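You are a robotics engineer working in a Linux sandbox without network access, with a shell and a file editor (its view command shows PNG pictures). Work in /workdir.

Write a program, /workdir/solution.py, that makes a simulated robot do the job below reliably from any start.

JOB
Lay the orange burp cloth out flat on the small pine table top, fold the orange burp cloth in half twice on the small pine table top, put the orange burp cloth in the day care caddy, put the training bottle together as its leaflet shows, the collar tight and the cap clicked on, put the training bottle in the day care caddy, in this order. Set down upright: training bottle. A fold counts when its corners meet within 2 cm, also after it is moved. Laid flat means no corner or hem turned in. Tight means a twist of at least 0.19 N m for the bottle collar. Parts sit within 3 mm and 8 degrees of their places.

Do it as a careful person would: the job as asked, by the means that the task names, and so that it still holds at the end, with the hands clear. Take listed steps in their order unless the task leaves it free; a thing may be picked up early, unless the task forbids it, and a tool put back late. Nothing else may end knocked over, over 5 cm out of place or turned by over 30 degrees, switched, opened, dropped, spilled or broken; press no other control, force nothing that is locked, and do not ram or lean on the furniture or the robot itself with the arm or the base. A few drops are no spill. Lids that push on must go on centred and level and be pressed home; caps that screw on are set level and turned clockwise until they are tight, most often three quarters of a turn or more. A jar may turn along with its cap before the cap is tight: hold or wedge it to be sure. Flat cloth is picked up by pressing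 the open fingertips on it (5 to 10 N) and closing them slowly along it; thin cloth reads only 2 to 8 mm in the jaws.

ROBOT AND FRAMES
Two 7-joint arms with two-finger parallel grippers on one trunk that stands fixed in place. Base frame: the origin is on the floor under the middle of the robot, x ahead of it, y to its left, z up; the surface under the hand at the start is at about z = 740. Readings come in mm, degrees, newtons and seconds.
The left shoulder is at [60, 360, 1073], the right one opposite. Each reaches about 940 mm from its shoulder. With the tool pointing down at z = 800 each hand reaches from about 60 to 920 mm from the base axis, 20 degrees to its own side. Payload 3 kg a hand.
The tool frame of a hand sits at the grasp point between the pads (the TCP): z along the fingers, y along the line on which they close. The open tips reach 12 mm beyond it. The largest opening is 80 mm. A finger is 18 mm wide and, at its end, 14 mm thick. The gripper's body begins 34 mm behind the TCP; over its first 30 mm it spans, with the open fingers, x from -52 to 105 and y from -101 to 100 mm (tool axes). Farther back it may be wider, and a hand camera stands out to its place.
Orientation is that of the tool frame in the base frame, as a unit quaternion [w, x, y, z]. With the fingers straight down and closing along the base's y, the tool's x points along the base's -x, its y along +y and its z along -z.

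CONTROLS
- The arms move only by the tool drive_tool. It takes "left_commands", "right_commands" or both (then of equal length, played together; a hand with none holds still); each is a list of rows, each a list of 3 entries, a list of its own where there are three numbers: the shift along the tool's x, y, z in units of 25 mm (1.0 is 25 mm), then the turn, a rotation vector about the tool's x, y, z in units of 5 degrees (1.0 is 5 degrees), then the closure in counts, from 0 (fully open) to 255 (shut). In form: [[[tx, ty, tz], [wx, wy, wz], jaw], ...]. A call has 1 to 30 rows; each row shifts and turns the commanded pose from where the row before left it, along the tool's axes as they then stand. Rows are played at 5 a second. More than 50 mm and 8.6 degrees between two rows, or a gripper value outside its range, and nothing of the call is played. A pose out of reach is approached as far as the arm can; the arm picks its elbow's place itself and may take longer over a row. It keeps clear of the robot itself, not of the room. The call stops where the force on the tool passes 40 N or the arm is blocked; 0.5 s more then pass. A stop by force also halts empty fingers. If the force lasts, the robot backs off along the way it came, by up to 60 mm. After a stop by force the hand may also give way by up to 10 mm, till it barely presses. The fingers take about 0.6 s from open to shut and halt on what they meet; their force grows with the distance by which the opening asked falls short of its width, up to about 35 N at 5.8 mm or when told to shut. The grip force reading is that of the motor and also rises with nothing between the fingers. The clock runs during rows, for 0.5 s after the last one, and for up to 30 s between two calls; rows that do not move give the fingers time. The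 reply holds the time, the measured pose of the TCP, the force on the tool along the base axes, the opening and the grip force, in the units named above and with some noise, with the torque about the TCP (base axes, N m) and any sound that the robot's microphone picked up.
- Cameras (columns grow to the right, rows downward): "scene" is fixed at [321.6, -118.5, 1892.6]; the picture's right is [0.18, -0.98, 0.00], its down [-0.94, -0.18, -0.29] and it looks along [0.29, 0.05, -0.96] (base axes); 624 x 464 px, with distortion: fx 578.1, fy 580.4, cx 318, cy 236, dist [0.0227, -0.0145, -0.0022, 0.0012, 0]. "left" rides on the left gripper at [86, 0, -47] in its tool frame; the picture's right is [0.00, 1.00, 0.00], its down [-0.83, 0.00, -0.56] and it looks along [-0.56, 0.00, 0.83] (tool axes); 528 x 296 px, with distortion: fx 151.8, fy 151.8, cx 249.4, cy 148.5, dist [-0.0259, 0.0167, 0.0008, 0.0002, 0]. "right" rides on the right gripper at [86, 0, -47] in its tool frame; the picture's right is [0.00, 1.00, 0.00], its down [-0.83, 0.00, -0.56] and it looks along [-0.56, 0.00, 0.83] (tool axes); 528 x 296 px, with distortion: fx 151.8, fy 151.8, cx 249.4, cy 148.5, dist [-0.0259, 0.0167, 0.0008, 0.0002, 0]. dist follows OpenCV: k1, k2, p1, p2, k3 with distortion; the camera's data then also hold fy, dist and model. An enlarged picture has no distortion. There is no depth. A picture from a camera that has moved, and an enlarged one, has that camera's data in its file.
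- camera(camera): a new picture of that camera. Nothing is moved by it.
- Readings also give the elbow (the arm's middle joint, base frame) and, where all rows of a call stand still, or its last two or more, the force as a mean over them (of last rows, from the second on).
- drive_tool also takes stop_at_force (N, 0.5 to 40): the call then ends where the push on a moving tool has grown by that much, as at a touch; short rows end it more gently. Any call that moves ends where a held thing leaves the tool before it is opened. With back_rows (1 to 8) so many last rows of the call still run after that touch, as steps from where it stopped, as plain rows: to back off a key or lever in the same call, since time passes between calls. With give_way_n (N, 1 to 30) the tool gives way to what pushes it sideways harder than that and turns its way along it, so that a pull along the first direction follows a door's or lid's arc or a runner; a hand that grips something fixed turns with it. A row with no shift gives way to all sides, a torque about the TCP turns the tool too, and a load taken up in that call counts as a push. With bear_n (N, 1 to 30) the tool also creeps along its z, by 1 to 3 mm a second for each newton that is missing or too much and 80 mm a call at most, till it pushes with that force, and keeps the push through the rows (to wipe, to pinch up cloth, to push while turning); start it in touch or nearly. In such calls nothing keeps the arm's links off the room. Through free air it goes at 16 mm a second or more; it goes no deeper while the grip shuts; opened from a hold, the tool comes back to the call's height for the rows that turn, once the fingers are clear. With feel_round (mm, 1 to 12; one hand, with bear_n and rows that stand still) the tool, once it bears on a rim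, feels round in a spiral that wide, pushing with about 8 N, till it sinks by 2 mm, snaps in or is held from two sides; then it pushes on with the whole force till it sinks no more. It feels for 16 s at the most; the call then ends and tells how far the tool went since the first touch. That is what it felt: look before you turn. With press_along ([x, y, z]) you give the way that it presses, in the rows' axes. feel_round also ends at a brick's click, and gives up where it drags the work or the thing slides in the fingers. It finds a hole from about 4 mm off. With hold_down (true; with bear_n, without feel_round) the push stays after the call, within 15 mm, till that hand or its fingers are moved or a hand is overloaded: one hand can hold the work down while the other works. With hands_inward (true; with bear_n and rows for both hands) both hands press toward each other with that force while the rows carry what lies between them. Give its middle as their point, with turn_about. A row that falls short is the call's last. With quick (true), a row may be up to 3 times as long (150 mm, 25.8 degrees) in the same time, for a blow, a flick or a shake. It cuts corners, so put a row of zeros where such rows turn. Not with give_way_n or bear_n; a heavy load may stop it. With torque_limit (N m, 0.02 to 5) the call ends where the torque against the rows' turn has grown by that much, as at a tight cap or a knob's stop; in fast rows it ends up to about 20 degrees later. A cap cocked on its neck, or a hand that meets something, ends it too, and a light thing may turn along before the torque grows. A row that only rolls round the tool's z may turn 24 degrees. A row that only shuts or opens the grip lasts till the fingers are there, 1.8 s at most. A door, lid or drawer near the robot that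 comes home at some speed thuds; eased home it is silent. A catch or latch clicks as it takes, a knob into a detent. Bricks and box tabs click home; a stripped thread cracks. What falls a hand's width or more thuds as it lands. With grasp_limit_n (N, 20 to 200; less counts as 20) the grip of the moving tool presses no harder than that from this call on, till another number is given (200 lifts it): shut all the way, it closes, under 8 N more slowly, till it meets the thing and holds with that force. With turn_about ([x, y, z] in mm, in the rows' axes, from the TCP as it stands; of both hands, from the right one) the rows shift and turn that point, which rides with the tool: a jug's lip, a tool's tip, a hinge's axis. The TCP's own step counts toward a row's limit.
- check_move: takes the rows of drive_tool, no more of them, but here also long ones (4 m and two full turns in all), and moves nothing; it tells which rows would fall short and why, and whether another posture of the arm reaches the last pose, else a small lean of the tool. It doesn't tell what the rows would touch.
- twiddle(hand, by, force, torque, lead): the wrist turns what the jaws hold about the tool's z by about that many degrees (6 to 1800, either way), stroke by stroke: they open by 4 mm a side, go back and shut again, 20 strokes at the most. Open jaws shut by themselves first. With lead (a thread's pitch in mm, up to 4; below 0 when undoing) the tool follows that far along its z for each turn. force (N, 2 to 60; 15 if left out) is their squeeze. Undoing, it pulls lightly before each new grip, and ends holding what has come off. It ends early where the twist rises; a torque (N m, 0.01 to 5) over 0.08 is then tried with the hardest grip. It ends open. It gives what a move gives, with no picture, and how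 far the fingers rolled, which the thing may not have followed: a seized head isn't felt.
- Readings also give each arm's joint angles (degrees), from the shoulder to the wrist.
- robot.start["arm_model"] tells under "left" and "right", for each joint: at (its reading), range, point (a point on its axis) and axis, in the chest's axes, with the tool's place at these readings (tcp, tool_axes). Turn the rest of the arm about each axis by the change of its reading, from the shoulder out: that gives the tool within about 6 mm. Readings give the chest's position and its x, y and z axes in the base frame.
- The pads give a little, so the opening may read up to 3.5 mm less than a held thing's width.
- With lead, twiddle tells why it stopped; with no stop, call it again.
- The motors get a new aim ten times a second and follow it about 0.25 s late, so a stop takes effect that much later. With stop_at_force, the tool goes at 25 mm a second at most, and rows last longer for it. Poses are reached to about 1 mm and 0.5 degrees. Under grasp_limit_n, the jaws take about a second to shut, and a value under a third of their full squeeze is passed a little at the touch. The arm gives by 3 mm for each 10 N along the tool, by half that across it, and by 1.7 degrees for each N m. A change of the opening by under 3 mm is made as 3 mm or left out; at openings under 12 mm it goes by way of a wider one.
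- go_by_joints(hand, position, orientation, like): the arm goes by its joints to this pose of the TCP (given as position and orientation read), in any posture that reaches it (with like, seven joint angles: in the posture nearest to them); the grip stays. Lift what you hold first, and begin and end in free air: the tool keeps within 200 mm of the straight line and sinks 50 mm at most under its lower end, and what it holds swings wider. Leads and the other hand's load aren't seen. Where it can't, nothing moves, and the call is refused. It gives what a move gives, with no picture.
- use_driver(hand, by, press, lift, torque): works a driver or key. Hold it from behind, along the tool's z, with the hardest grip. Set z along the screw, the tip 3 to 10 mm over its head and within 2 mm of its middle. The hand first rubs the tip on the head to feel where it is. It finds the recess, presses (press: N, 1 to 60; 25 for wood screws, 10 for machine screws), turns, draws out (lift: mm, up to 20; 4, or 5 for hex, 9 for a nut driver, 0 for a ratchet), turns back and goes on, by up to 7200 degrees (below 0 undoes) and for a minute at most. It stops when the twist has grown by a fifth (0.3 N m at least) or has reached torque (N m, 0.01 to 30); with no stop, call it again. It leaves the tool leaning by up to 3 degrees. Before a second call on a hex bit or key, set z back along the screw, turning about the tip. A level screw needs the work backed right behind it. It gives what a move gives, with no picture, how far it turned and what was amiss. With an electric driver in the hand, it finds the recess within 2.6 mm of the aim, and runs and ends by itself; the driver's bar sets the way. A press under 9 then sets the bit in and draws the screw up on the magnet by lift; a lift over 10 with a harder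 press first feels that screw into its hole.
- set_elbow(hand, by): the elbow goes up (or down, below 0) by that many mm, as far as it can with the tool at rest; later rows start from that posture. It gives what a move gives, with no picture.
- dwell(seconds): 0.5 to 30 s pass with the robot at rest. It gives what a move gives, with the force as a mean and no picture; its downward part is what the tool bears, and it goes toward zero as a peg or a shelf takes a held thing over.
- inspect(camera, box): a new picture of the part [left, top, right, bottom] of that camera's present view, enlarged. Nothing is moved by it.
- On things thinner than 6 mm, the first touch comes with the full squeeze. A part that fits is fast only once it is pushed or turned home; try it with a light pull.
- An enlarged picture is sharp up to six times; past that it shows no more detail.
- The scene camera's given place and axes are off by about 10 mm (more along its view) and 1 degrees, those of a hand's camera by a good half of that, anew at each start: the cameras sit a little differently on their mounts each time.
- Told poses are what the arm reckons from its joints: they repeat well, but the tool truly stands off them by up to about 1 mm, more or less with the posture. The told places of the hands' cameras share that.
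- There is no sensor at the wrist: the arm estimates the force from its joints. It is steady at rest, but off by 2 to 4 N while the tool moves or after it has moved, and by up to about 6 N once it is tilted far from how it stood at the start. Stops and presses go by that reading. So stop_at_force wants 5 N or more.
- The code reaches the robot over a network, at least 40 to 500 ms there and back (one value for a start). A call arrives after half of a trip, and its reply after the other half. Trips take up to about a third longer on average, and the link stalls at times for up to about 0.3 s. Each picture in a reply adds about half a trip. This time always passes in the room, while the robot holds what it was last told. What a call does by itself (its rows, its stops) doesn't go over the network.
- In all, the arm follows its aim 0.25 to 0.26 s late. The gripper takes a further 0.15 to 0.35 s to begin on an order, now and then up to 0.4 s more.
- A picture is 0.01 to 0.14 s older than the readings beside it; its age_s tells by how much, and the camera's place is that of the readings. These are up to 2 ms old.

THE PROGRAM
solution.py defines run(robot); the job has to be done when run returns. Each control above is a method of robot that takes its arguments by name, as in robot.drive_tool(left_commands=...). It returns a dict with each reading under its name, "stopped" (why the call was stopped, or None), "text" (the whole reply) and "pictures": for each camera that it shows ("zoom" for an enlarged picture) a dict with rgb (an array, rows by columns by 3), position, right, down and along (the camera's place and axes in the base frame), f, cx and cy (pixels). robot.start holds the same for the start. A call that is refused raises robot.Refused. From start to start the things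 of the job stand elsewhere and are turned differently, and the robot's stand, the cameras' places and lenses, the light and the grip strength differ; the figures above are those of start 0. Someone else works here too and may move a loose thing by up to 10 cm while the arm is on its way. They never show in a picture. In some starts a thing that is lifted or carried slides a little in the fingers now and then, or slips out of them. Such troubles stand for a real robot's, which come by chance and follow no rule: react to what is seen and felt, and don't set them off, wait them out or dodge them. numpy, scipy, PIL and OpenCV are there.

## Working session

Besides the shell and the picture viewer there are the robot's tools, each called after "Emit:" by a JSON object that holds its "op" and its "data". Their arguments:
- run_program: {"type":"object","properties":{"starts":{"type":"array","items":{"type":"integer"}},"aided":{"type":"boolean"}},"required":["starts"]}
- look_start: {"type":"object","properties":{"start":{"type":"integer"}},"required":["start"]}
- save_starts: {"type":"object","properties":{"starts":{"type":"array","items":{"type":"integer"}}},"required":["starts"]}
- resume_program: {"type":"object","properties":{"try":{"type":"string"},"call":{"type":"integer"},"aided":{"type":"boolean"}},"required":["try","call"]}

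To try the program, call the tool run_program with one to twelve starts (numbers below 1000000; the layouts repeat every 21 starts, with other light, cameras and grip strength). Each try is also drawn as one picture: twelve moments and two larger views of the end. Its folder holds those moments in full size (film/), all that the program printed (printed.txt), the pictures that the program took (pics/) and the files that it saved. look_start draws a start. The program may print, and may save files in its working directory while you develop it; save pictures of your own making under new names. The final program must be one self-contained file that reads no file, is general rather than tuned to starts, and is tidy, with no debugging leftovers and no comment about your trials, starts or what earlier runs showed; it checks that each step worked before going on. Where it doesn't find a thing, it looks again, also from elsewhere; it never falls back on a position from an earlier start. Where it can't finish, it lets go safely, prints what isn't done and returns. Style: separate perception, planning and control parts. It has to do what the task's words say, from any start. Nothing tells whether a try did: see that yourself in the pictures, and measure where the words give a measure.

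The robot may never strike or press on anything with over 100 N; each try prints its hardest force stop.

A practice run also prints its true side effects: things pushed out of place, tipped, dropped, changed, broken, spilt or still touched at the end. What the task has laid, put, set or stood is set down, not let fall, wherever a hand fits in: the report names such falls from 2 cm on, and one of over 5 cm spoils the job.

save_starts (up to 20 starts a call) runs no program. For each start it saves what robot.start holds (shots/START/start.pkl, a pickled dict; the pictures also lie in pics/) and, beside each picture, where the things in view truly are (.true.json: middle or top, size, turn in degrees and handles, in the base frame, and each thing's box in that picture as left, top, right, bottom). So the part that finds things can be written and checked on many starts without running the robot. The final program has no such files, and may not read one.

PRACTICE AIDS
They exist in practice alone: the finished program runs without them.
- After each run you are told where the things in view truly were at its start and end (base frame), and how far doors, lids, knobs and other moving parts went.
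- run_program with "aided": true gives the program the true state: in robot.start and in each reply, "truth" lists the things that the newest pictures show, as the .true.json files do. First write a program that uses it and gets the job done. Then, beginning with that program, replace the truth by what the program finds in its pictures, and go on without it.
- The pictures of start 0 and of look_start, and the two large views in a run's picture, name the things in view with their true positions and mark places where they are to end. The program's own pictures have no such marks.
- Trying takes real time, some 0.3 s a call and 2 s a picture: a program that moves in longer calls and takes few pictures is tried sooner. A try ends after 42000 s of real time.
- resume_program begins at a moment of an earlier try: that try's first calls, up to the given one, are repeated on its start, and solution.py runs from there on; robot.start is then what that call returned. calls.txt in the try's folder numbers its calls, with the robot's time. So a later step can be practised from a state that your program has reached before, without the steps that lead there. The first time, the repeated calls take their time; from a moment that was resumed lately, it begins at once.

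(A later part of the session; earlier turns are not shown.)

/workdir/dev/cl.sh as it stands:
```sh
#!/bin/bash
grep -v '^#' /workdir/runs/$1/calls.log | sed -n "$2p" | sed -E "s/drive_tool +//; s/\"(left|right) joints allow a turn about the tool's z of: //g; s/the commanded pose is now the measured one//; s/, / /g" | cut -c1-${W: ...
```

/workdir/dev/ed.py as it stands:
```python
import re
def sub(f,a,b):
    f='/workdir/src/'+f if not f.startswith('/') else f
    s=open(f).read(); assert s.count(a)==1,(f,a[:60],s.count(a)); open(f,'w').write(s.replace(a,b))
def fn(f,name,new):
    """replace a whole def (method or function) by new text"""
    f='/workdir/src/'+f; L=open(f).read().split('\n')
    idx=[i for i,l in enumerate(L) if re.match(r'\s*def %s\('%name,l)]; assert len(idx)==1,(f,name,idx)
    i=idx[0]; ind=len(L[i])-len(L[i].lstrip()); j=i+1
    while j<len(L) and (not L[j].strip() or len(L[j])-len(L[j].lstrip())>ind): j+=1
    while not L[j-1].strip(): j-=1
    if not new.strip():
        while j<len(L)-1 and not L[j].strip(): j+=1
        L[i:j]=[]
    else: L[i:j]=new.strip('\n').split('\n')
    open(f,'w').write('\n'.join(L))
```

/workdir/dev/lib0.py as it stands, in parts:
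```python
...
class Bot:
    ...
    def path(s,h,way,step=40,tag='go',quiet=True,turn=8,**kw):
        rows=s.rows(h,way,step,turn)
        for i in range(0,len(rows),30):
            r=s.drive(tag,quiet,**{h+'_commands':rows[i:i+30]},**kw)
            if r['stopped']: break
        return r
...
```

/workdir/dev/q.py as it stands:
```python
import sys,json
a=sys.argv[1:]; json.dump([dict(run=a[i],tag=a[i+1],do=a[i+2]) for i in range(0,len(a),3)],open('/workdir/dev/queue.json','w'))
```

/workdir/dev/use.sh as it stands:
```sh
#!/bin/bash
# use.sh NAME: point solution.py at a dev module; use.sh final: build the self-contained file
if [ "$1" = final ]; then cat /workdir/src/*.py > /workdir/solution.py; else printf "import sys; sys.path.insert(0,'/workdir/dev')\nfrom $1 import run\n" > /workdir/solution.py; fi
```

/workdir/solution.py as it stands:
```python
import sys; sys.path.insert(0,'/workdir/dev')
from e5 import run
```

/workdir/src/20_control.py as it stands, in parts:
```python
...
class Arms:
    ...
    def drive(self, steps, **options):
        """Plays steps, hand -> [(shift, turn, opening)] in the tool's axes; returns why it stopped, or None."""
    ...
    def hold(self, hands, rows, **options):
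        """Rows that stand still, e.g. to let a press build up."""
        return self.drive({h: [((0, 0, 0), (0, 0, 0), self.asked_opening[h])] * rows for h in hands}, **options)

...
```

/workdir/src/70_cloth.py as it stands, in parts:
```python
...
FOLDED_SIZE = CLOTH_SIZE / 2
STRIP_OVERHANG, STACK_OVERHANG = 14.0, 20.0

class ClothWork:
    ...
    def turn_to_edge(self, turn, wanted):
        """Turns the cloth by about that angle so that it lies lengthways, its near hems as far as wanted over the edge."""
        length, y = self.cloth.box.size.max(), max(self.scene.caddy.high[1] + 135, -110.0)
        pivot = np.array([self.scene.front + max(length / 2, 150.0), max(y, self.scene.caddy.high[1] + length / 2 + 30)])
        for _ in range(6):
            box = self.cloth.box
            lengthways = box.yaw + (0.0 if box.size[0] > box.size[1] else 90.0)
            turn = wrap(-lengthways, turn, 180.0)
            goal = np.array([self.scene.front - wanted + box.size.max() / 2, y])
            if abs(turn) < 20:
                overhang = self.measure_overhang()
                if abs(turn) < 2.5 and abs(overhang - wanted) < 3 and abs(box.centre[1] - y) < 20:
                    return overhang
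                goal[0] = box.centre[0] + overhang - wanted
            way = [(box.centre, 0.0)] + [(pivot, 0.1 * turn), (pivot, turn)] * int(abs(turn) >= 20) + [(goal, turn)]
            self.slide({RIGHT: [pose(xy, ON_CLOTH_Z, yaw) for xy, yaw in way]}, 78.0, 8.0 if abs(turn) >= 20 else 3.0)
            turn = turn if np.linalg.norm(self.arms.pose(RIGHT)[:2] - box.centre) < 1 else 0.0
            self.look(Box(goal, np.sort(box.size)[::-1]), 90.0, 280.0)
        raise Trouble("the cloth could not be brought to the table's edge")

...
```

Emit:
{"op": "resume_program", "data": {"try": "100_start215", "call": 176, "aided": true}}

```text
start 215: the program ran to its end; ended at 426 s after 117 calls; force stops 0; side effects: none; picture: runs/107_start215/film.png
truly, at the start (base frame, mm): orange burp cloth middle [485.0, -97.0, 751.0], its own corners [[389.0, -194.0, 741.0], [624.0, -265.0, 746.0], [583.0, 4.0, 741.0], [345.0, 69.0, 742.0]], 61% lying open; small pine table top top [610.0, -82.0, 740.0], turned 90.0 degrees; day caddy top [470.0, -395.0, 744.0], turned -90.0 degrees; training bottle middle [489.0, 293.0, 789.0], turned 127.0 degrees; name band middle [617.0, 69.0, 749.0], turned -101.0 degrees; handle ring middle [346.0, 198.0, 757.0], turned -93.0 degrees; air vent middle [348.0, 321.0, 751.0], turned 83.0 degrees; bottle nipple middle [476.0, 174.0, 758.0], turned 34.0 degrees; bottle collar middle [698.0, 290.0, 752.0], turned -43.0 degrees; travel cap middle [695.0, 205.0, 761.0], turned -86.0 degrees; chocolate chip blondie middle [510.0, 483.0, 754.0], turned -93.0 degrees; lemon bar middle [400.0, 483.0, 754.0], turned -89.0 degrees; day care caddy middle [470.0, -395.0, 770.0], turned -90.0 degrees; small baking sheet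 middle [455.0, 520.0, 746.0], turned -90.0 degrees; bottle leaflet middle [849.0, 17.0, 873.0], turned -88.0 degrees; raspberry bar middle [510.0, 558.0, 754.0], turned -91.0 degrees
truly, at the end (base frame, mm): orange burp cloth middle [484.0, -396.0, 746.0], its own corners [[394.0, -330.0, 745.0], [393.0, -333.0, 745.0], [394.0, -340.0, 749.0], [390.0, -334.0, 748.0]], 27% lying open; small pine table top top [610.0, -82.0, 740.0], turned 90.0 degrees; day caddy top [470.0, -395.0, 744.0], turned -90.0 degrees; training bottle middle [489.0, 293.0, 789.0], turned 127.0 degrees; name band middle [597.0, 179.0, 749.0], turned -15.0 degrees; handle ring middle [346.0, 198.0, 757.0], turned -93.0 degrees; air vent middle [348.0, 321.0, 751.0], turned 83.0 degrees; bottle nipple middle [476.0, 174.0, 758.0], turned 34.0 degrees; bottle collar middle [698.0, 290.0, 752.0], turned -43.0 degrees; travel cap middle [695.0, 205.0, 761.0], turned -86.0 degrees; day care caddy middle [470.0, -395.0, 770.0], turned -90.0 degrees; lemon bar middle [400.0, 483.0, 754.0], turned -89.0 degrees; chocolate chip blondie middle [510.0, 483.0, 754.0], turned -93.0 degrees; small baking sheet middle [455.0, 520.0, 746.0], turned -90.0 degrees; fudge brownie middle [400.0, 558.0, 754.0], turned -87.0 degrees; raspberry bar middle [510.0, 558.0, 754.0], turned -91.0 degrees
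```

```bash
cd /workdir; for r in runs/106* runs/107*; do echo $r; grep -E " W |turn_to_edge|TROUBLE" $r/steps.log | cut -c1-170; grep find_cloth $r/steps.log | sed 's/find_cloth .*-> //' | tail -2| cut -c1-220; done
```

```text
runs/106_start212
49 turn_to_edge 180.00 20.00 -> 20.40
52 W [441,-86,895] w 79.70 F [-1,3,1] [[430,-34,734],[429,-36,733],[436,-42,743],[435,-38,742]]
54 W [441,-88,847] w 79.70 F [0,2,3] [[430,-34,734],[429,-36,733],[436,-42,743],[435,-38,742]]
57 W [440,-87,767] w 79.70 F [0,-2,2] [[430,-34,734],[429,-36,733],[436,-42,743],[435,-38,742]]
59 W [478,-88,757] w 79.70 F [-2,2,1] [[428,-35,743],[427,-37,740],[436,-43,746],[435,-39,745]]
61 W [488,-88,773] w 79.70 F [-1,3,-1] [[438,-36,768],[432,-39,761],[445,-44,768],[444,-40,768]]
63 W [451,-87,756] w 3.20 F [0,1,1] [[439,-35,774],[431,-37,765],[445,-44,773],[444,-40,773]]
65 W [540,-87,895] w 3.10 F [-1,0,-3] [[547,-37,915],[535,-36,913],[546,-45,912],[546,-41,912]]
71 W [768,-331,893] w 3.10 F [0,0,1] [[773,-280,913],[761,-280,911],[773,-288,911],[773,-284,910]]
73 W [657,-330,811] w 3.10 F [1,-1,1] [[662,-279,831],[649,-280,829],[662,-288,828],[661,-284,828]]
75 W [628,-330,772] w 3.10 F [0,1,3] [[628,-279,792],[615,-281,789],[633,-288,790],[633,-284,790]]
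77 W [628,-330,772] w 43.70 F [-2,1,3] [[602,-280,775],[599,-281,771],[606,-289,773],[604,-285,773]]
79 W [590,-330,770] w 43.70 F [-1,0,2] [[584,-279,746],[585,-280,745],[595,-287,748],[592,-283,747]]
81 W [590,-330,780] w 43.70 F [-1,0,1] [[584,-279,746],[585,-280,745],[595,-287,748],[592,-283,747]]
83 W [589,-331,920] w 43.70 F [0,1,-1] [[584,-279,746],[585,-280,745],[595,-287,748],[592,-283,747]]
85 W [589,-331,963] w 79.70 F [0,0,-1] [[584,-279,746],[585,-280,745],[595,-287,748],[592,-283,747]]
87 W [718,-284,965] w 79.70 F [-1,0,-1] [[584,-279,746],[585,-280,745],[595,-287,748],[592,-283,747]]
90 W [717,-285,964] w 79.70 F [-1,-2,0] [[584,-279,746],[585,-280,745],[595,-287,748],[592,-283,747]]
46 0.257 Box[ 520.2 -107. ][190.6 146.1]-1.4 [[427,-173],[611,-179],[615,-38],[431,-35]] TRUE [[430,-34,734],[429,-36,733],[436,-42,743],[435,-38,742]] top 755 0.26 gaps [2, 4, 14]
91 0.258 Box[ 681.6 -344.1][190.1 144.8]3.3 [[594,-421],[777,-409],[768,-268],[583,-279]] TRUE [[584,-279,746],[585,-280,745],[595,-287,748],[592,-283,747]] top 759 0.27 gaps [2, 5, 14]
runs/107_start215
67 turn_to_edge 180.00 20.00 -> 20.28
70 W [243,-95,894] w 80.00 F [0,1,-1] [[239,-43,740],[238,-45,739],[237,-53,744],[234,-45,742]]
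72 W [242,-96,848] w 80.00 F [-1,0,-1] [[239,-43,740],[238,-45,739],[237,-53,744],[234,-45,742]]
75 W [244,-95,847] w 80.00 F [0,1,0] [[239,-43,740],[238,-45,739],[237,-53,744],[234,-45,742]]
78 W [245,-95,844] w 80.00 F [0,2,0] [[239,-43,740],[238,-45,739],[237,-53,744],[234,-45,742]]
81 W [246,-95,764] w 80.00 F [0,1,0] [[239,-43,740],[238,-45,739],[237,-53,744],[234,-45,742]]
83 W [285,-96,769] w 80.00 F [0,0,0] [[243,-43,757],[241,-45,756],[243,-54,763],[239,-46,761]]
85 W [291,-95,770] w 80.00 F [0,0,-1] [[248,-43,759],[244,-46,758],[248,-53,767],[244,-46,766]]
87 W [255,-96,760] w 4.10 F [4,0,9] [[246,-45,767],[241,-48,764],[249,-54,777],[247,-48,779]]
89 W [341,-97,892] w 3.00 F [2,1,0] [[347,-46,901],[337,-48,901],[348,-56,910],[347,-50,912]]
91 W [408,-97,1003] w 3.00 F [2,-1,0] [[413,-46,1012],[403,-48,1012],[415,-56,1021],[413,-50,1023]]
97 W [570,-383,892] w 3.00 F [2,0,0] [[573,-332,901],[564,-334,902],[576,-342,911],[573,-335,913]]
99 W [459,-382,809] w 3.00 F [1,2,0] [[464,-331,818],[454,-333,819],[466,-341,827],[464,-335,830]]
101 W [430,-383,771] w 3.00 F [1,-1,0] [[424,-332,780],[423,-333,779],[438,-342,789],[435,-335,791]]
103 W [430,-382,771] w 43.70 F [1,0,0] [[403,-332,767],[400,-333,764],[410,-341,777],[403,-337,778]]
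105 W [391,-383,770] w 43.70 F [2,1,1] [[394,-330,745],[393,-333,745],[394,-340,749],[390,-334,748]]
107 W [391,-382,780] w 43.70 F [1,0,-1] [[394,-330,745],[393,-333,745],[394,-340,749],[390,-334,748]]
109 W [391,-383,920] w 43.70 F [1,-1,0] [[394,-330,745],[393,-333,745],[394,-340,749],[390,-334,748]]
111 W [391,-384,965] w 79.80 F [2,0,-1] [[394,-330,745],[393,-333,745],[394,-340,749],[390,-334,748]]
113 W [520,-337,964] w 79.80 F [0,1,0] [[394,-330,745],[393,-333,745],[394,-340,749],[390,-334,748]]
116 W [520,-337,964] w 79.80 F [1,0,1] [[394,-330,745],[393,-333,745],[394,-340,749],[390,-334,748]]
64 0.266 Box[ 324.6 -112.6][199. 144.]0.0 [[226,-181],[418,-185],[424,-43],[234,-44]] TRUE [[239,-43,740],[238,-45,739],[237,-53,744],[234,-45,742]] top 756 0.27 gaps [2, 9, 11]
117 0.258 Box[ 483.3 -396.9][193.9 143.8]1.7 [[390,-470],[578,-465],[577,-325],[391,-334]] TRUE [[394,-330,745],[393,-333,745],[394,-340,749],[390,-334,748]] top 759 0.27 gaps [3, 7, 11]
```

```bash
cd /workdir; python - <<'E'
import sys; sys.path.insert(0,'dev')
from ed import *
sub('70_cloth.py','14.0, 20.0','14.0, 19.5')
sub('70_cloth.py','abs(overhang - wanted) < 3','abs(overhang - wanted) < 2.5')
E
sed -n '/KEEP flat/,/KEEP fold1/p' runs/104_start228/steps.log | sed 's/find_cloth .*-> /C /' | cut -c1-230; grep -B3 "KEEP flat" runs/104_start228/steps.log | sed 's/find_cloth .*-> /C /' | cut -c1-230; ls runs/104_start228/pics | grep png | tr '\n' ' '; cat dev/mont.py
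```

```text
103 KEEP flat 103
113 press 48.00 -> True
115 pinch 48.00 -> True
116 find_hem [485.9  88.6] 179.34 16.00 -> 111.94
116 find_hem [485.9  88.6] -0.66 16.00 -> 120.70
116 pinched_evenly left -> True
117 find_hem [ 486.  -219.8] 179.34 16.00 -> 111.00
117 find_hem [ 486.  -219.8] -0.66 16.00 -> 123.38
117 pinched_evenly right -> True
135 C 0.501 Box[505.7 -61.8][143.8 387.3]1.9 [[460,-256],[581,-252],[569,134],[435,119]] TRUE [[444,-252,742],[459,-258,741],[436,119,741],[433,120,741]] top 759 0.51 gaps [16, 3, 379]
135 fold_once -> None
135 KEEP fold1 135
92 press 0.00 -> True
103 C 0.968 Box[490.1 -62.1][275.2 375.7]-0.7 [[358,-247],[624,-251],[629,118],[356,120]] TRUE [[357,-251,741],[626,-253,741],[630,121,741],[351,122,741]] top 748 0.98 gaps [269, 279, 465]
103 lay_flat -> None
103 KEEP flat 103
000_left.png 000_right.png 000_scene.png 003_left.png 004_right.png 007_left.png 008_right.png 010_left.png 011_right.png 014_left.png 015_right.png 019_right.png 024_right.png 032_zoom.png 035_zoom.png 039_zoom.png 053_zoom.png 057_zoom.png 071_zoom.png 076_zoom.png 091_zoom.png 101_right.png 102_zoom.png 108_right.png 109_left.png 128_zoom.png 134_left.png 135_right.png 144_left.png 145_right.png 165_zoom.png 169_right.png 185_zoom.png 189_right.png 192_right.png 193_zoom.png 198_zoom.png 201_right.png 213_zoom.png 217_zoom.png 220_right.png 232_zoom.png 235_zoom.png 238_right.png 250_zoom.png 255_zoom.png 276_zoom.png 282_right.png 286_right.png 303_zoom.png 309_zoom.png import sys,cv2,numpy as np,os
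def mont(files,out,cols,scale=1.0):
    ims=[]
    for f in files:
        im=cv2.imread(f)
        if scale!=1: im=cv2.resize(im,None,fx=scale,fy=scale,interpolation=cv2.INTER_AREA if scale<1 else cv2.INTER_CUBIC)
        cv2.putText(im,os.path.basename(f)[:-4][-18:],(3,14),0,0.45,(0,255,255),1); ims.append(im)
    h=max(i.shape[0] for i in ims); w=max(i.shape[1] for i in ims)
    rows=(len(ims)+cols-1)//cols
    M=np.zeros((rows*h,cols*w,3),np.uint8)
    for k,i in enumerate(ims): M[k//cols*h:k//cols*h+i.shape[0],k%cols*w:k%cols*w+i.shape[1]]=i
    cv2.imwrite(out,M,[cv2.IMWRITE_JPEG_QUALITY,92])
if __name__=='__main__':
    mont(sys.argv[4:],sys.argv[1],int(sys.argv[2]),float(sys.argv[3]))
```

```bash
cd /workdir; p=runs/104_start228/pics; python dev/mont.py view/a.jpg 2 1 $p/102_zoom.png $p/134_left.png $p/135_right.png $p/165_zoom.png; dev/cl.sh 104_start228 110,133 | cut -c1-250
```

```text
110 188.7 l[3] [485.2 102.1 788.3] F[-1.0 0.8 0.8] Tz-0.19 w48.2 g0.1 E[259 301 1324] r[3] [485.5 -234.0 791.1] F[-0.2 1.3 -1.0] Tz0.06 w48.0 g0.0 E[229 -290 1344] J[25 19 -7 142 -30 27 -44] [[190.0 -220.0]" [230.0 -180.0]"]
111 190.1 l[3] [484.6 102.9 765.1] F[-0.6 -0.9 1.1] Tz-0.16 w48.2 g0.1 E[273 293 1311] r[3] [485.4 -233.6 767.4] F[0.6 0.0 0.0] Tz0.03 w48.0 g0.1 E[244 -282 1330] J[26 23 -7 141 -31 24 -42] [[190.0 -220.0]" [230.0 -180.0]"]
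112 193.2 {'stop_at_force': 5.0} l[19] [485.5 103.1 753.6] F[-1.0 0.4 2.1] Tz-0.09 w48.2 g0.0 E[280 290 1303] [[190.0 -220.0]" "stopped in row 11 (left hand): the force on the tool changed by as much as was asked; the commanded pose now lies on the r
113 196.1 {'stop_at_force': 5.0} r[20] [485.5 -233.3 756.3] F[-0.1 1.7 1.3] Tz0.03 w48.0 g0.1 E[253 -278 1322] J[26 25 -8 140 -32 23 -41] [[230.0 -180.0]" "stopped in row 10 (right hand): the force on the tool changed by as much as was asked; the com
114 197.7 {'bear_n': 11 'grasp_limit_n': 200} l[3] [485.9 102.8 753.4] F[0.2 -1.0 8.3] Tz-0.16 w48.2 g0.3 E[280 290 1302] r[3] [485.7 -233.4 755.9] F[-3.0 1.6 11.7] Tz0.04 w48.1 g0.7 E[254 -279 1322] J[26 26 -8 140 -32 23 -41] [[190.0 -220.0]" [230.0
115 206.5 {'bear_n': 11} l[8] [486.0 102.6 753.4] F[-3.5 1.0 15.1] Tz-0.27 w2.0 g32.6 E[280 289 1303] r[8] [485.9 -233.8 755.9] F[-1.3 -0.9 13.5] Tz0.01 w7.3 g4.4 E[254 -279 1322] J[26 26 -8 140 -32 23 -41] [[190.0 -220.0]" [230.0 -190.0]"]
116 None camera {'camera': 'left'} 
117 None camera {'camera': 'right'} 
118 209.4 l[2] [484.3 103.1 759.0] F[-0.4 0.0 -1.0] Tz-0.15 w2.0 g33.2 E[276 293 1306] r[2] [485.0 -234.3 760.6] F[0.3 0.1 0.6] Tz-0.03 w1.9 g38.7 E[250 -280 1326] J[26 25 -7 140 -31 24 -41] [[190.0 -220.0]" [230.0 -180.0]"]
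119 212.5 l[10] [485.1 102.2 887.4] F[-0.1 -0.8 -0.6] Tz-0.31 w2.0 g32.6 E[187 316 1370] r[10] [485.6 -234.5 890.5] F[-1.0 1.0 -0.4] Tz0.06 w1.9 g38.6 E[155 -324 1383] J[23 4 -3 144 -23 40 -52] [[190.0 -170.0]" [170.0 -150.0]"]
120 215.5 l[10] [355.8 101.8 887.8] F[0.4 -0.3 -1.5] Tz-0.03 w2.0 g32.6 E[84 309 1394] r[10] [355.1 -232.8 890.4] F[0.4 0.6 -0.9] Tz0.11 w1.9 g38.2 E[62 -358 1400] J[27 -14 1 164 -22 40 -44] [[160.0 -210.0]" [170.0 -170.0]"]
121 216.8 l[2] [354.0 102.6 871.6] F[-1.0 0.4 0.2] Tz-0.3 w2.0 g32.5 E[102 306 1391] r[2] [355.6 -232.8 874.0] F[-0.3 0.1 0.3] Tz0.0 w1.9 g38.9 E[80 -347 1398] J[26 -11 1 164 -24 36 -42] [[160.0 -170.0]" [220.0 -170.0]"]
122 218.4 l[4] [405.5 103.4 849.8] F[-2.6 0.0 -0.3] Tz-0.35 w2.0 g32.6 E[168 310 1376] r[4] [406.7 -233.2 852.6] F[0.2 -0.8 -0.5] Tz0.03 w1.9 g38.9 E[135 -327 1389] J[23 0 0 156 -28 33 -42] [[200.0 -170.0]" [160.0 -160.0]"]
123 221.3 l[10] [515.9 103.4 784.2] F[-1.6 -1.1 -0.6] Tz-0.14 w2.0 g32.9 E[275 303 1312] r[10] [515.3 -233.9 784.4] F[0.4 0.8 -0.8] Tz0.02 w1.9 g39.0 E[249 -295 1330] J[20 23 -2 136 -30 29 -45] [[190.0 -220.0]" [230.0 -180.0]"]
124 223.1 l[4] [555.0 102.1 764.1] F[-1.5 -0.4 0.3] Tz-0.19 w2.0 g32.2 E[302 303 1285] r[4] [555.4 -233.6 767.4] F[0.1 0.1 0.4] Tz0.01 w1.9 g38.5 E[275 -287 1307] J[20 30 -4 128 -28 29 -48] [[190.0 -220.0]" [230.0 -180.0]"]
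125 224.5 l[1] [554.9 102.2 763.9] F[-1.6 -0.3 0.1] Tz-0.19 w14.0 g0.2 E[301 303 1285] r[1] [555.2 -233.4 766.4] F[-0.5 0.0 -0.3] Tz0.06 w13.9 g0.0 E[276 -286 1307] J[20 30 -4 128 -28 29 -48] [[190.0 -220.0]" [230.0 -180.0]"]
126 226.7 l[6] [585.2 101.6 772.1] F[-2.1 0.4 0.1] Tz-0.27 w14.0 g0.2 E[309 306 1277] r[6] [586.0 -234.6 774.9] F[0.1 0.5 -1.2] Tz0.06 w13.9 g0.1 E[284 -288 1299] J[19 32 -3 123 -26 34 -51] [[180.0 -220.0]" [220.0 -180.0]"]
127 227.9 l[2] [585.1 101.7 782.1] F[0.1 0.0 -0.9] Tz-0.27 w14.0 g0.0 E[303 307 1283] r[2] [585.5 -234.3 784.8] F[0.2 0.3 0.0] Tz-0.02 w13.9 g0.1 E[279 -289 1304] J[19 30 -3 123 -26 34 -51] [[180.0 -220.0]" [230.0 -170.0]"]
128 229.9 l[5] [584.2 101.5 902.1] F[-1.1 -0.1 -0.6] Tz-0.18 w14.0 g0.0 E[243 321 1341] r[5] [586.1 -235.2 904.4] F[-1.4 -0.2 -1.0] Tz0.14 w13.9 g0.1 E[215 -313 1357] J[17 15 0 125 -21 47 -58] [[180.0 -190.0]" [180.0 -160.0]"]
129 231.8 l[5] [584.0 101.3 1090.2] F[0.3 -1.0 0.4] Tz-0.11 w14.0 g0.1 E[167 323 1379] [[150.0 -180.0]"]
130 235.3 l[9] [400.3 379.0 1088.9] F[-1.8 -0.2 0.4] Tz-0.25 w14.0 g0.1 E[-70 324 1371] [[170.0 -270.0]"]
131 237.1 l[1] [399.7 381.1 1089.9] F[-0.4 -1.7 0.0] Tz-0.35 w14.0 g0.1 E[-70 324 1371] [[170.0 -270.0]"]
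132 239.1 r[3] [586.3 -235.0 1004.6] F[0.9 1.2 -0.4] Tz0.09 w80.0 g0.1 E[168 -326 1379] J[17 6 1 121 -18 60 -62] [[180.0 -140.0]"]
133 242.9 r[15] [562.0 -62.2 1004.3] F[0.4 0.0 -1.1] Tz-0.01 w80.0 g0.0 E[232 -273 1336] J[26 22 2 97 9 82 25] [[100.0 -240.0]"]
```

View /workdir/view/a.jpg

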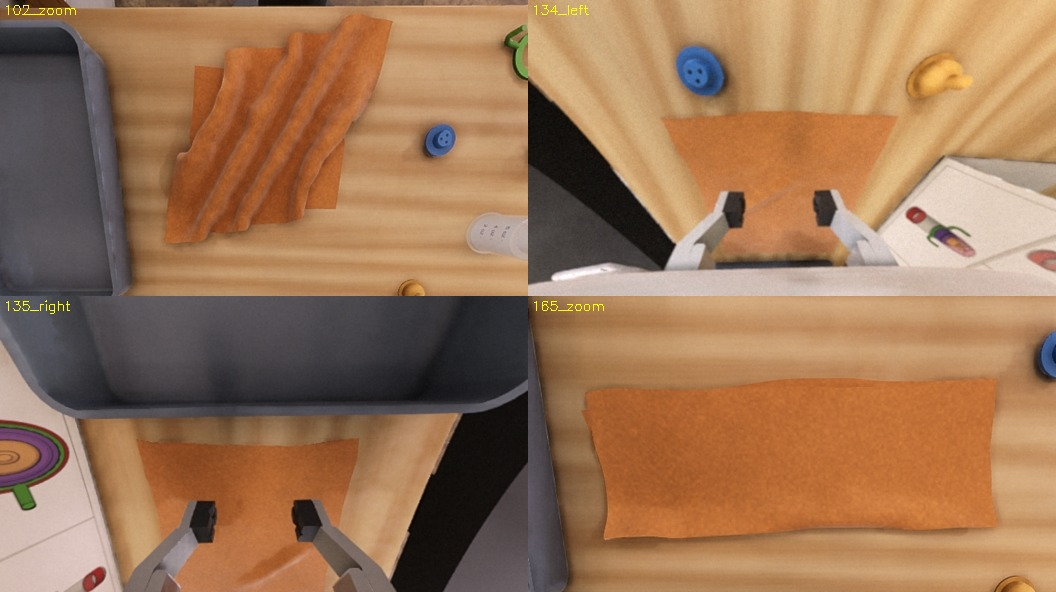

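```bash
cd /workdir; python dev/q.py 104_start228 flat "c.look(plan_flat_cloth(st.scene),distance=380.); watch(a,900); c.fold_once()"
```

```text
(no output)
```

Emit:
{"op": "resume_program", "data": {"try": "104_start228", "call": 103, "aided": true}}

```text
start 228: the program ran to its end; ended at 251 s after 55 calls; force stops 0; side effects: none; picture: runs/108_start228/film.png
truly, at the start (base frame, mm): orange burp cloth middle [413.0, -72.0, 751.0], its own corners [[318.0, -171.0, 741.0], [557.0, -235.0, 745.0], [509.0, 31.0, 741.0], [269.0, 91.0, 742.0]], 60% lying open; small pine table top top [610.0, -82.0, 740.0], turned 90.0 degrees; day caddy top [470.0, -395.0, 744.0], turned -90.0 degrees; training bottle middle [541.0, 211.0, 789.0], turned -7.0 degrees; name band middle [765.0, 264.0, 749.0], turned -86.0 degrees; handle ring middle [308.0, 289.0, 757.0], turned 73.0 degrees; air vent middle [415.0, 147.0, 751.0], turned 150.0 degrees; bottle nipple middle [642.0, 163.0, 758.0], turned -101.0 degrees; bottle collar middle [315.0, 158.0, 752.0], turned -32.0 degrees; travel cap middle [793.0, 166.0, 761.0], turned 102.0 degrees; day care caddy middle [470.0, -395.0, 770.0], turned -90.0 degrees; chocolate chip blondie middle [510.0, 483.0, 754.0], turned -93.0 degrees; bottle leaflet middle [794.0, -157.0, 873.0], turned -96.0 degrees; lemon bar middle [400.0, 483.0, 754.0], turned -89.0 degrees; small baking sheet middle [455.0, 520.0, 746.0], turned -90.0 degrees; raspberry bar middle [510.0, 558.0, 754.0], turned -91.0 degrees
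truly, at the end (base frame, mm): orange burp cloth middle [500.0, -62.0, 742.0], its own corners [[439.0, -252.0, 741.0], [442.0, -255.0, 741.0], [440.0, 124.0, 741.0], [435.0, 123.0, 741.0]], 52% lying open; small pine table top top [610.0, -82.0, 740.0], turned 90.0 degrees; day caddy top [470.0, -395.0, 744.0], turned -90.0 degrees; training bottle middle [547.0, 269.0, 789.0], turned -11.0 degrees; name band middle [765.0, 264.0, 749.0], turned -86.0 degrees; handle ring middle [308.0, 289.0, 757.0], turned 73.0 degrees; air vent middle [415.0, 170.0, 751.0], turned 152.0 degrees; bottle nipple middle [642.0, 163.0, 758.0], turned -101.0 degrees; bottle collar middle [426.0, 340.0, 752.0], turned 13.0 degrees; travel cap middle [793.0, 166.0, 761.0], turned 102.0 degrees; bottle leaflet middle [794.0, -157.0, 873.0], turned -96.0 degrees; lemon bar middle [400.0, 483.0, 754.0], turned -89.0 degrees; chocolate chip blondie middle [510.0, 483.0, 754.0], turned -93.0 degrees; small baking sheet middle [455.0, 520.0, 746.0], turned -90.0 degrees; raspberry bar middle [510.0, 558.0, 754.0], turned -91.0 degrees; day care caddy middle [470.0, -395.0, 770.0], turned -90.0 degrees
```

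```bash
cd /workdir; for r in runs/108*; do echo $r; grep -E " W |find_hem|TROUBLE" $r/steps.log | cut -c1-170; grep find_cloth $r/steps.log | sed 's/find_cloth .*-> //' | tail -2| cut -c1-220; ls $r/pics | grep png | tr '\n' ' '; done
```

```text
runs/108_start228
7 W [485,-234,851] w 48.00 F [0,1,0] [[357,-251,741],[626,-253,741],[630,121,741],[351,122,741]]
9 W [485,-234,851] w 48.00 F [-1,1,0] [[357,-251,741],[626,-253,741],[630,121,741],[351,122,741]]
11 W [485,-234,851] w 48.00 F [1,0,-2] [[357,-251,741],[626,-253,741],[630,121,741],[351,122,741]]
15 W [486,-233,792] w 48.00 F [0,1,0] [[357,-251,741],[626,-253,741],[630,121,741],[351,122,741]]
17 W [486,-234,767] w 48.00 F [0,0,0] [[357,-251,741],[626,-253,741],[630,121,741],[351,122,741]]
19 W [486,-234,766] w 48.00 F [0,0,0] [[357,-251,741],[626,-253,741],[630,121,741],[351,122,741]]
21 W [486,-234,756] w 48.00 F [-1,1,1] [[357,-250,741],[626,-253,741],[630,121,741],[351,122,741]]
23 W [486,-234,756] w 48.00 F [-2,4,11] [[357,-250,741],[626,-252,741],[630,121,741],[351,122,741]]
25 W [487,-234,756] w 2.00 F [0,1,9] [[377,-252,741],[606,-255,741],[607,122,741],[373,121,741]]
26 find_hem [486.   88.1] 179.34 16.00 -> 112.23
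26 find_hem [486.   88.1] -0.66 16.00 -> 120.77
27 find_hem [ 486.8 -220.4] 179.34 16.00 -> 111.73
27 find_hem [ 486.8 -220.4] -0.66 16.00 -> 120.16
29 W [484,-234,761] w 2.00 F [0,0,0] [[373,-250,741],[604,-255,741],[605,123,741],[367,120,741]]
31 W [486,-234,890] w 2.00 F [-1,2,0] [[480,-250,758],[496,-252,756],[510,116,756],[483,122,754]]
33 W [356,-233,890] w 2.00 F [2,0,0] [[349,-250,758],[366,-253,756],[377,117,755],[354,122,754]]
35 W [355,-232,874] w 2.00 F [0,0,0] [[348,-250,742],[367,-250,743],[364,120,741],[354,122,741]]
37 W [406,-234,853] w 2.00 F [0,0,0] [[348,-250,742],[359,-252,742],[364,120,741],[354,121,741]]
39 W [516,-234,786] w 2.00 F [-1,-1,-1] [[408,-253,742],[413,-256,741],[408,122,741],[403,121,741]]
41 W [556,-233,767] w 2.00 F [0,1,0] [[439,-253,742],[442,-255,741],[440,124,741],[436,123,741]]
43 W [556,-234,767] w 14.00 F [-1,1,0] [[439,-252,741],[442,-255,741],[440,124,741],[435,123,741]]
45 W [586,-234,775] w 14.00 F [0,0,0] [[439,-252,741],[442,-255,741],[440,124,741],[435,123,741]]
47 W [586,-234,784] w 14.00 F [0,0,-1] [[439,-252,741],[442,-255,741],[440,124,741],[435,123,741]]
3 0.964 Box[490.3 -62.1][275.5 375.6]-0.7 [[358,-247],[624,-251],[629,118],[357,120]] TRUE [[357,-251,741],[626,-253,741],[630,121,741],[351,122,741]] top 748 0.98 gaps [269, 279, 465]
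55 0.482 Box[502.  -60.2][143.5 385.5]0.2 [[443,-253],[573,-250],[570,133],[437,121]] TRUE [[439,-252,741],[442,-255,741],[440,124,741],[435,123,741]] top 757 0.52 gaps [4, 5, 379]
129_zoom.png 132_zoom.png 136_scene.png 137_zoom.png 139_zoom.png 141_zoom.png 142_left.png 143_right.png 145_zoom.png 148_zoom.png 150_zoom.png 152_zoom.png 155_zoom.png 157_zoom.png 158_left.png 159_right.png 161_zoom.png 163_zoom.png 166_zoom.png 168_zoom.png 170_zoom.png 172_zoom.png 174_zoom.png 177_zoom.png 179_zoom.png 181_zoom.png 190_zoom.png 
```

```bash
cd /workdir; grep -h "{'bear_n': 11} l\[" runs/*/calls.log | grep -oE " w[0-9.]+ g[0-9.]+" | awk '{printf "%s%s", $1, (NR%2? "/":" ")}' | tr -d w; echo; grep -H "{'bear_n': 11} l\[" runs/*/calls.log | grep -E "w([3-9]|[1-9][0-9])\.[0-9] g" | cut -d: -f1 | uniq | tr '\n' ' '
```

```text
47.9/48.0 2.2/2.0 47.8/47.5 2.2/1.9 2.2/2.2 1.9/1.9 0.0/0.0 6.8/6.6 2.2/1.9 2.2/1.9 2.2/2.2 1.9/2.2 2.2/2.2 2.2/2.2 2.2/2.2 1.9/2.2 7.2/1.9 6.7/1.9 1.9/1.9 1.9/1.9 1.9/6.7 1.9/7.2 6.9/2.0 2.2/1.9 7.0/2.0 2.1/6.0 2.1/2.0 6.5/2.0 2.2/2.2 1.9/1.9 6.7/6.7 2.2/2.2 2.0/7.3 2.0/2.0 
runs/084_start0/calls.log runs/084_start18/calls.log runs/090_start13/calls.log runs/092_start18/calls.log runs/093_start0/calls.log runs/100_start212/calls.log runs/100_start215/calls.log runs/100_start230/calls.log runs/104_start212/calls.log runs/104_start228/calls.log 
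```

```bash
cd /workdir; python - <<'E'
import sys; sys.path.insert(0,'dev')
from ed import *
fn('70_cloth.py','pinch','''
    def pinch(self, hands, opening):
        """Closes the fingertips along the cloth that they press on; returns whether all hands hold some of it."""
        self.arms.hold(hands, 3, bear_n=11, grasp_limit_n=200)
        for _ in range(4):
            widths = [*np.arange(opening - 8, 1, -8.0), 0.0, 0.0, 0.0, 0.0]
            self.arms.drive({hand: [((0, 0, 0), (0, 0, 0), width) for width in widths] for hand in hands}, bear_n=11)
            opening = max(self.arms.opening(hand) for hand in hands)
            if opening < 4:
                break
        return all(0.6 < self.arms.opening(hand) < 9 for hand in hands)
''')
E
dev/use.sh whole
```

```text
(no output)
```

Emit:
{"op": "run_program", "data": {"starts": [211,213,214,216,217,218], "aided": true}}

```text
start 211: the program ran to its end; ended at 858 s after 526 calls; force stops 0; side effects: none; picture: runs/109_start211/film.png
truly, at the start (base frame, mm): orange burp cloth middle [664.0, -87.0, 751.0], its own corners [[559.0, -176.0, 741.0], [785.0, -268.0, 745.0], [772.0, 3.0, 741.0], [542.0, 93.0, 742.0]], 60% lying open; small pine table top top [760.0, -83.0, 740.0], turned 90.0 degrees; day caddy top [620.0, -395.0, 744.0], turned -90.0 degrees; training bottle middle [644.0, 123.0, 789.0], turned -90.0 degrees; name band middle [821.0, 211.0, 749.0], turned -139.0 degrees; handle ring middle [440.0, 296.0, 757.0], turned -94.0 degrees; air vent middle [556.0, 186.0, 751.0], turned -126.0 degrees; bottle nipple middle [464.0, 176.0, 758.0], turned -54.0 degrees; bottle collar middle [561.0, 299.0, 752.0], turned -146.0 degrees; travel cap middle [712.0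, 296.0, 761.0], turned -85.0 degrees; day care caddy middle [620.0, -395.0, 770.0], turned -90.0 degrees; lemon bar middle [550.0, 483.0, 754.0], turned -89.0 degrees; chocolate chip blondie middle [660.0, 483.0, 754.0], turned -93.0 degrees
truly, at the end (base frame, mm): orange burp cloth middle [632.0, -396.0, 749.0], its own corners [[540.0, -332.0, 746.0], [538.0, -331.0, 745.0], [541.0, -335.0, 747.0], [544.0, -348.0, 747.0]], 27% lying open; small pine table top top [760.0, -83.0, 740.0], turned 90.0 degrees; day caddy top [620.0, -395.0, 744.0], turned -90.0 degrees; training bottle middle [494.0, -398.0, 793.0], turned 143.0 degrees; name band middle [494.0, -398.0, 758.0], turned 92.0 degrees; handle ring middle [494.0, -398.0, 839.0], turned -4.0 degrees; air vent middle [494.0, -398.0, 843.0], turned 103.0 degrees; bottle nipple middle [494.0, -397.0, 863.0], turned 170.0 degrees; bottle collar middle [494.0, -398.0, 842.0], turned 13.0 degrees; travel cap middle [494.0, -398.0, 869.0], turned 179.0 degrees; lemon bar middle [550.0, 483.0, 754.0], turned -89.0 degrees; day care caddy middle [620.0, -395.0, 770.0], turned -90.0 degrees; fudge brownie middle [550.0, 558.0, 754.0], turned -87.0 degrees; small baking sheet middle [605.0, 520.0, 746.0], turned -90.0 degrees; chocolate chip blondie middle [660.0, 483.0, 754.0], turned -93.0 degrees
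The job is done.

start 213: the program ran to its end; ended at 840 s after 530 calls; force stops 1, the hardest at 40 N; side effects: none; picture: runs/109_start213/film.png
truly, at the start (base frame, mm): orange burp cloth middle [606.0, -146.0, 751.0], its own corners [[528.0, -259.0, 741.0], [770.0, -288.0, 746.0], [686.0, -30.0, 741.0], [441.0, -4.0, 742.0]], 60% lying open; small pine table top top [710.0, -132.0, 740.0], turned 90.0 degrees; day caddy top [570.0, -445.0, 744.0], turned -90.0 degrees; training bottle middle [756.0, 320.0, 789.0], turned 176.0 degrees; name band middle [693.0, 62.0, 749.0], turned -1.0 degrees; handle ring middle [422.0, 106.0, 757.0], turned 21.0 degrees; air vent middle [541.0, 259.0, 751.0], turned 96.0 degrees; bottle nipple middle [579.0, 53.0, 758.0], turned 32.0 degrees; bottle collar middle [608.0, 164.0, 752.0], turned 122.0 degrees; travel cap middle [701.0, 217.0, 761.0], turned -115.0 degrees; day care caddy middle [570.0, -445.0, 770.0], turned -90.0 degrees; chocolate chip blondie middle [610.0, 433.0, 754.0], turned -93.0 degrees; lemon bar middle [500.0, 433.0, 754.0], turned -89.0 degrees; small baking sheet middle [555.0, 470.0, 746.0], turned -90.0 degrees; bottle leaflet middle [930.0, -114.0, 873.0], turned -83.0 degrees
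truly, at the end (base frame, mm): orange burp cloth middle [584.0, -448.0, 747.0], its own corners [[492.0, -382.0, 746.0], [494.0, -382.0, 745.0], [495.0, -391.0, 748.0], [494.0, -382.0, 748.0]], 27% lying open; small pine table top top [710.0, -132.0, 740.0], turned 90.0 degrees; day caddy top [570.0, -445.0, 744.0], turned -90.0 degrees; training bottle middle [444.0, -446.0, 793.0], turned 85.0 degrees; name band middle [443.0, -446.0, 758.0], turned -82.0 degrees; handle ring middle [444.0, -446.0, 839.0], turned 178.0 degrees; bottle collar middle [444.0, -446.0, 842.0], turned -74.0 degrees; travel cap middle [444.0, -446.0, 869.0], turned -170.0 degrees; lemon bar middle [500.0, 433.0, 754.0], turned -89.0 degrees; fudge brownie middle [500.0, 508.0, 754.0], turned -87.0 degrees; day care caddy middle [570.0, -445.0, 770.0], turned -90.0 degrees; small baking sheet middle [555.0, 470.0, 746.0], turned -90.0 degrees; chocolate chip blondie middle [610.0, 433.0, 754.0], turned -93.0 degrees; raspberry bar middle [610.0, 508.0, 754.0], turned -91.0 degrees
truly, parts that move: brown pizza box inner wall turns from 90 (shut) to 0 (open) degrees: -0 at the start, -0 to -0 on the way, -0 at the end; brown pizza box right front ear turns from 90 (shut) to 0 (open) degrees: -0 at the start, -0 to -0 on the way, -0 at the end
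The job is done.

start 214: the program ran to its end; ended at 113 s after 74 calls; force stops 1, the hardest at 40 N; side effects: none; picture: runs/109_start214/film.png
truly, at the start (base frame, mm): orange burp cloth middle [623.0, -40.0, 751.0], its own corners [[555.0, -160.0, 741.0], [800.0, -166.0, 746.0], [693.0, 82.0, 741.0], [446.0, 86.0, 742.0]], 61% lying open; small pine table top top [760.0, -32.0, 740.0], turned 90.0 degrees; day caddy top [620.0, -345.0, 744.0], turned -90.0 degrees; training bottle middle [842.0, 304.0, 789.0], turned -81.0 degrees; name band middle [763.0, 166.0, 749.0], turned 35.0 degrees; handle ring middle [642.0, 328.0, 757.0], turned -68.0 degrees; air vent middle [482.0, 307.0, 751.0], turned 101.0 degrees; bottle nipple middle [440.0, 165.0, 758.0], turned -83.0 degrees; bottle collar middle [658.0, 170.0, 752.0], turned 126.0 degrees; travel cap middle [746.0, 332.0, 761.0], turned -84.0 degrees; day care caddy middle [620.0, -345.0, 770.0], turned -90.0 degrees
truly, at the end (base frame, mm): orange burp cloth middle [623.0, -40.0, 751.0], its own corners [[555.0, -160.0, 741.0], [800.0, -166.0, 746.0], [693.0, 82.0, 741.0], [446.0, 86.0, 742.0]], 61% lying open; small pine table top top [760.0, -32.0, 740.0], turned 90.0 degrees; day caddy top [620.0, -345.0, 744.0], turned -90.0 degrees; training bottle middle [842.0, 304.0, 789.0], turned -81.0 degrees; name band middle [763.0, 166.0, 749.0], turned 35.0 degrees; handle ring middle [642.0, 328.0, 757.0], turned -68.0 degrees; air vent middle [482.0, 307.0, 751.0], turned 101.0 degrees; bottle nipple middle [445.0, 220.0, 758.0], turned -85.0 degrees; bottle collar middle [565.0, 229.0, 752.0], turned 139.0 degrees; travel cap middle [746.0, 332.0, 761.0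], turned -84.0 degrees; lemon bar middle [550.0, 533.0, 754.0], turned -89.0 degrees; day care caddy middle [620.0, -345.0, 770.0], turned -90.0 degrees; fudge brownie middle [550.0, 608.0, 754.0], turned -87.0 degrees; small baking sheet middle [605.0, 570.0, 746.0], turned -90.0 degrees
Stopped: a hand did not get where it was sent (out of reach).
Not done: lay the cloth out flat; fold the cloth in half twice; put the cloth in the caddy; put the bottle together; put the bottle in the caddy.

start 216: the program ran to its end; ended at 637 s after 395 calls; force stops 0; side effects: none; picture: runs/109_start216/film.png
truly, at the start (base frame, mm): orange burp cloth middle [548.0, -111.0, 751.0], its own corners [[453.0, -210.0, 741.0], [689.0, -277.0, 746.0], [645.0, -9.0, 741.0], [406.0, 54.0, 742.0]], 60% lying open; small pine table top top [710.0, -82.0, 740.0], turned 90.0 degrees; day caddy top [570.0, -395.0, 744.0], turned -90.0 degrees; training bottle middle [638.0, 298.0, 789.0], turned 152.0 degrees; name band middle [759.0, 211.0, 749.0], turned 62.0 degrees; handle ring middle [455.0, 172.0, 757.0], turned 56.0 degrees; air vent middle [477.0, 317.0, 751.0], turned 66.0 degrees; bottle nipple middle [637.0, 177.0, 758.0], turned 46.0 degrees; bottle collar middle [741.0, 377.0, 752.0], turned 99.0 degrees; travel cap middle [741.0, 84.0, 761.0], turned -97.0 degrees; chocolate chip blondie middle [610.0, 483.0, 754.0], turned -93.0 degrees; lemon bar middle [500.0, 483.0, 754.0], turned -89.0 degrees; small baking sheet middle [555.0, 520.0, 746.0], turned -90.0 degrees; day care caddy middle [570.0, -395.0, 770.0], turned -90.0 degrees; raspberry bar middle [610.0, 558.0, 754.0], turned -91.0 degrees; fudge brownie middle [500.0, 558.0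, 754.0], turned -87.0 degrees
truly, at the end (base frame, mm): orange burp cloth middle [618.0, -104.0, 745.0], its own corners [[709.0, -174.0, 741.0], [714.0, -166.0, 741.0], [705.0, -163.0, 747.0], [721.0, -140.0, 742.0]], 28% lying open; small pine table top top [710.0, -82.0, 740.0], turned 90.0 degrees; day caddy top [570.0, -395.0, 744.0], turned -90.0 degrees; training bottle middle [638.0, 298.0, 789.0], turned 152.0 degrees; name band middle [759.0, 211.0, 749.0], turned 62.0 degrees; handle ring middle [426.0, 208.0, 757.0], turned 59.0 degrees; air vent middle [477.0, 317.0, 751.0], turned 66.0 degrees; bottle nipple middle [637.0, 177.0, 758.0], turned 46.0 degrees; bottle collar middle [741.0, 377.0, 752.0], turned 99.0 degrees; travel cap middle [741.0, 84.0, 761.0], turned -97.0 degrees; day care caddy middle [570.0, -395.0, 770.0], turned -90.0 degrees; lemon bar middle [500.0, 483.0, 754.0], turned -89.0 degrees; fudge brownie middle [500.0, 558.0, 754.0], turned -87.0 degrees; small baking sheet middle [555.0, 520.0, 746.0], turned -90.0 degrees; chocolate chip blondie middle [610.0, 483.0, 754.0], turned -93.0 degrees; raspberry bar middle [610.0, 558.0, 754.0], turned -91.0 degrees
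Stopped: the corners of the fold do not meet.
Not done: fold the cloth in half twice; put the cloth in the caddy; put the bottle together; put the bottle in the caddy.

start 217: the program ran to its end; ended at 1089 s after 689 calls; force stops 0; side effects: none; picture: runs/109_start217/film.png
truly, at the start (base frame, mm): orange burp cloth middle [543.0, -96.0, 751.0], its own corners [[462.0, -207.0, 741.0], [704.0, -242.0, 746.0], [626.0, 17.0, 741.0], [382.0, 50.0, 742.0]], 60% lying open; small pine table top top [710.0, -82.0, 740.0], turned 90.0 degrees; day caddy top [570.0, -395.0, 744.0], turned -90.0 degrees; training bottle middle [619.0, 233.0, 789.0], turned -97.0 degrees; name band middle [771.0, 39.0, 749.0], turned 101.0 degrees; handle ring middle [464.0, 280.0, 757.0], turned 34.0 degrees; air vent middle [587.0, 312.0, 751.0], turned -27.0 degrees; bottle nipple middle [442.0, 156.0, 758.0], turned -13.0 degrees; bottle collar middle [780.0, 288.0, 752.0], turned -25.0 degrees; travel cap middle [682.0, 316.0, 761.0], turned 10.0 degrees; chocolate chip blondie middle [610.0, 483.0, 754.0], turned -93.0 degrees; day care caddy middle [570.0, -395.0, 770.0], turned -90.0 degrees; lemon bar middle [500.0, 483.0, 754.0], turned -89.0 degrees; small baking sheet middle [555.0, 520.0, 746.0], turned -90.0 degrees; raspberry bar middle [610.0, 558.0, 754.0], turned -91.0 degrees; bottle leaflet middle [941.0, -113.0, 873.0], turned -92.0 degrees
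truly, at the end (base frame, mm): orange burp cloth middle [585.0, -394.0, 747.0], its own corners [[479.0, -333.0, 745.0], [487.0, -334.0, 745.0], [500.0, -345.0, 748.0], [498.0, -330.0, 751.0]], 28% lying open; small pine table top top [710.0, -82.0, 740.0], turned 90.0 degrees; day caddy top [570.0, -395.0, 744.0], turned -90.0 degrees; training bottle middle [444.0, -397.0, 793.0], turned 167.0 degrees; name band middle [444.0, -397.0, 758.0], turned -53.0 degrees; handle ring middle [444.0, -398.0, 839.0], turned -4.0 degrees; bottle nipple middle [445.0, -398.0, 863.0], turned -118.0 degrees; bottle collar middle [444.0, -397.0, 842.0], turned -68.0 degrees; travel cap middle [444.0, -397.0, 869.0], turned -43.0 degrees; lemon bar middle [500.0, 483.0, 754.0], turned -89.0 degrees; day care caddy middle [570.0, -395.0, 770.0], turned -90.0 degrees; fudge brownie middle [500.0, 558.0, 754.0], turned -87.0 degrees; small baking sheet middle [555.0, 520.0, 746.0], turned -90.0 degrees; chocolate chip blondie middle [610.0, 483.0, 754.0], turned -93.0 degrees; raspberry bar middle [610.0, 558.0, 754.0], turned -91.0 degrees
The job is done.

start 218: the program ran to its end; ended at 102 s after 69 calls; force stops 0; side effects: none; picture: runs/109_start218/film.png
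truly, at the start (base frame, mm): orange burp cloth middle [720.0, -158.0, 751.0], its own corners [[638.0, -267.0, 741.0], [879.0, -307.0, 746.0], [805.0, -46.0, 741.0], [561.0, -10.0, 742.0]], 60% lying open; small pine table top top [810.0, -133.0, 740.0], turned 90.0 degrees; day caddy top [670.0, -445.0, 744.0], turned -90.0 degrees; training bottle middle [792.0, 252.0, 789.0], turned -177.0 degrees; name band middle [716.0, 108.0, 749.0], turned 138.0 degrees; handle ring middle [508.0, 159.0, 757.0], turned -93.0 degrees; air vent middle [554.0, 281.0, 751.0], turned 30.0 degrees; bottle nipple middle [613.0, 128.0, 758.0], turned 6.0 degrees; bottle collar middle [646.0, 210.0, 752.0], turned -45.0 degrees; travel cap middle [815.0, 132.0, 761.0], turned 134.0 degrees; day care caddy middle [670.0, -445.0, 770.0], turned -90.0 degrees; lemon bar middle [600.0, 432.0, 754.0], turned -89.0 degrees; chocolate chip blondie middle [710.0, 432.0, 754.0], turned -93.0 degrees; bottle leaflet middle [995.0, -149.0, 873.0], turned -94.0 degrees; small baking sheet middle [655.0, 470.0, 746.0], turned -90.0 degrees
truly, at the end (base frame, mm): orange burp cloth middle [720.0, -158.0, 751.0], its own corners [[638.0, -267.0, 741.0], [879.0, -307.0, 746.0], [805.0, -46.0, 741.0], [561.0, -10.0, 742.0]], 60% lying open; small pine table top top [810.0, -133.0, 740.0], turned 90.0 degrees; day caddy top [670.0, -445.0, 744.0], turned -90.0 degrees; training bottle middle [792.0, 252.0, 789.0], turned -177.0 degrees; name band middle [714.0, 132.0, 749.0], turned 119.0 degrees; handle ring middle [508.0, 159.0, 757.0], turned -93.0 degrees; air vent middle [554.0, 281.0, 751.0], turned 30.0 degrees; bottle nipple middle [613.0, 128.0, 758.0], turned 6.0 degrees; bottle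 collar middle [646.0, 210.0, 752.0], turned -45.0 degrees; travel cap middle [815.0, 132.0, 761.0], turned 134.0 degrees; lemon bar middle [600.0, 432.0, 754.0], turned -89.0 degrees; fudge brownie middle [600.0, 507.0, 754.0], turned -87.0 degrees; day care caddy middle [670.0, -445.0, 770.0], turned -90.0 degrees; small baking sheet middle [655.0, 470.0, 746.0], turned -90.0 degrees
Stopped: a hand did not get where it was sent (out of reach).
Not done: lay the cloth out flat; fold the cloth in half twice; put the cloth in the caddy; put the bottle together; put the bottle in the caddy.
```

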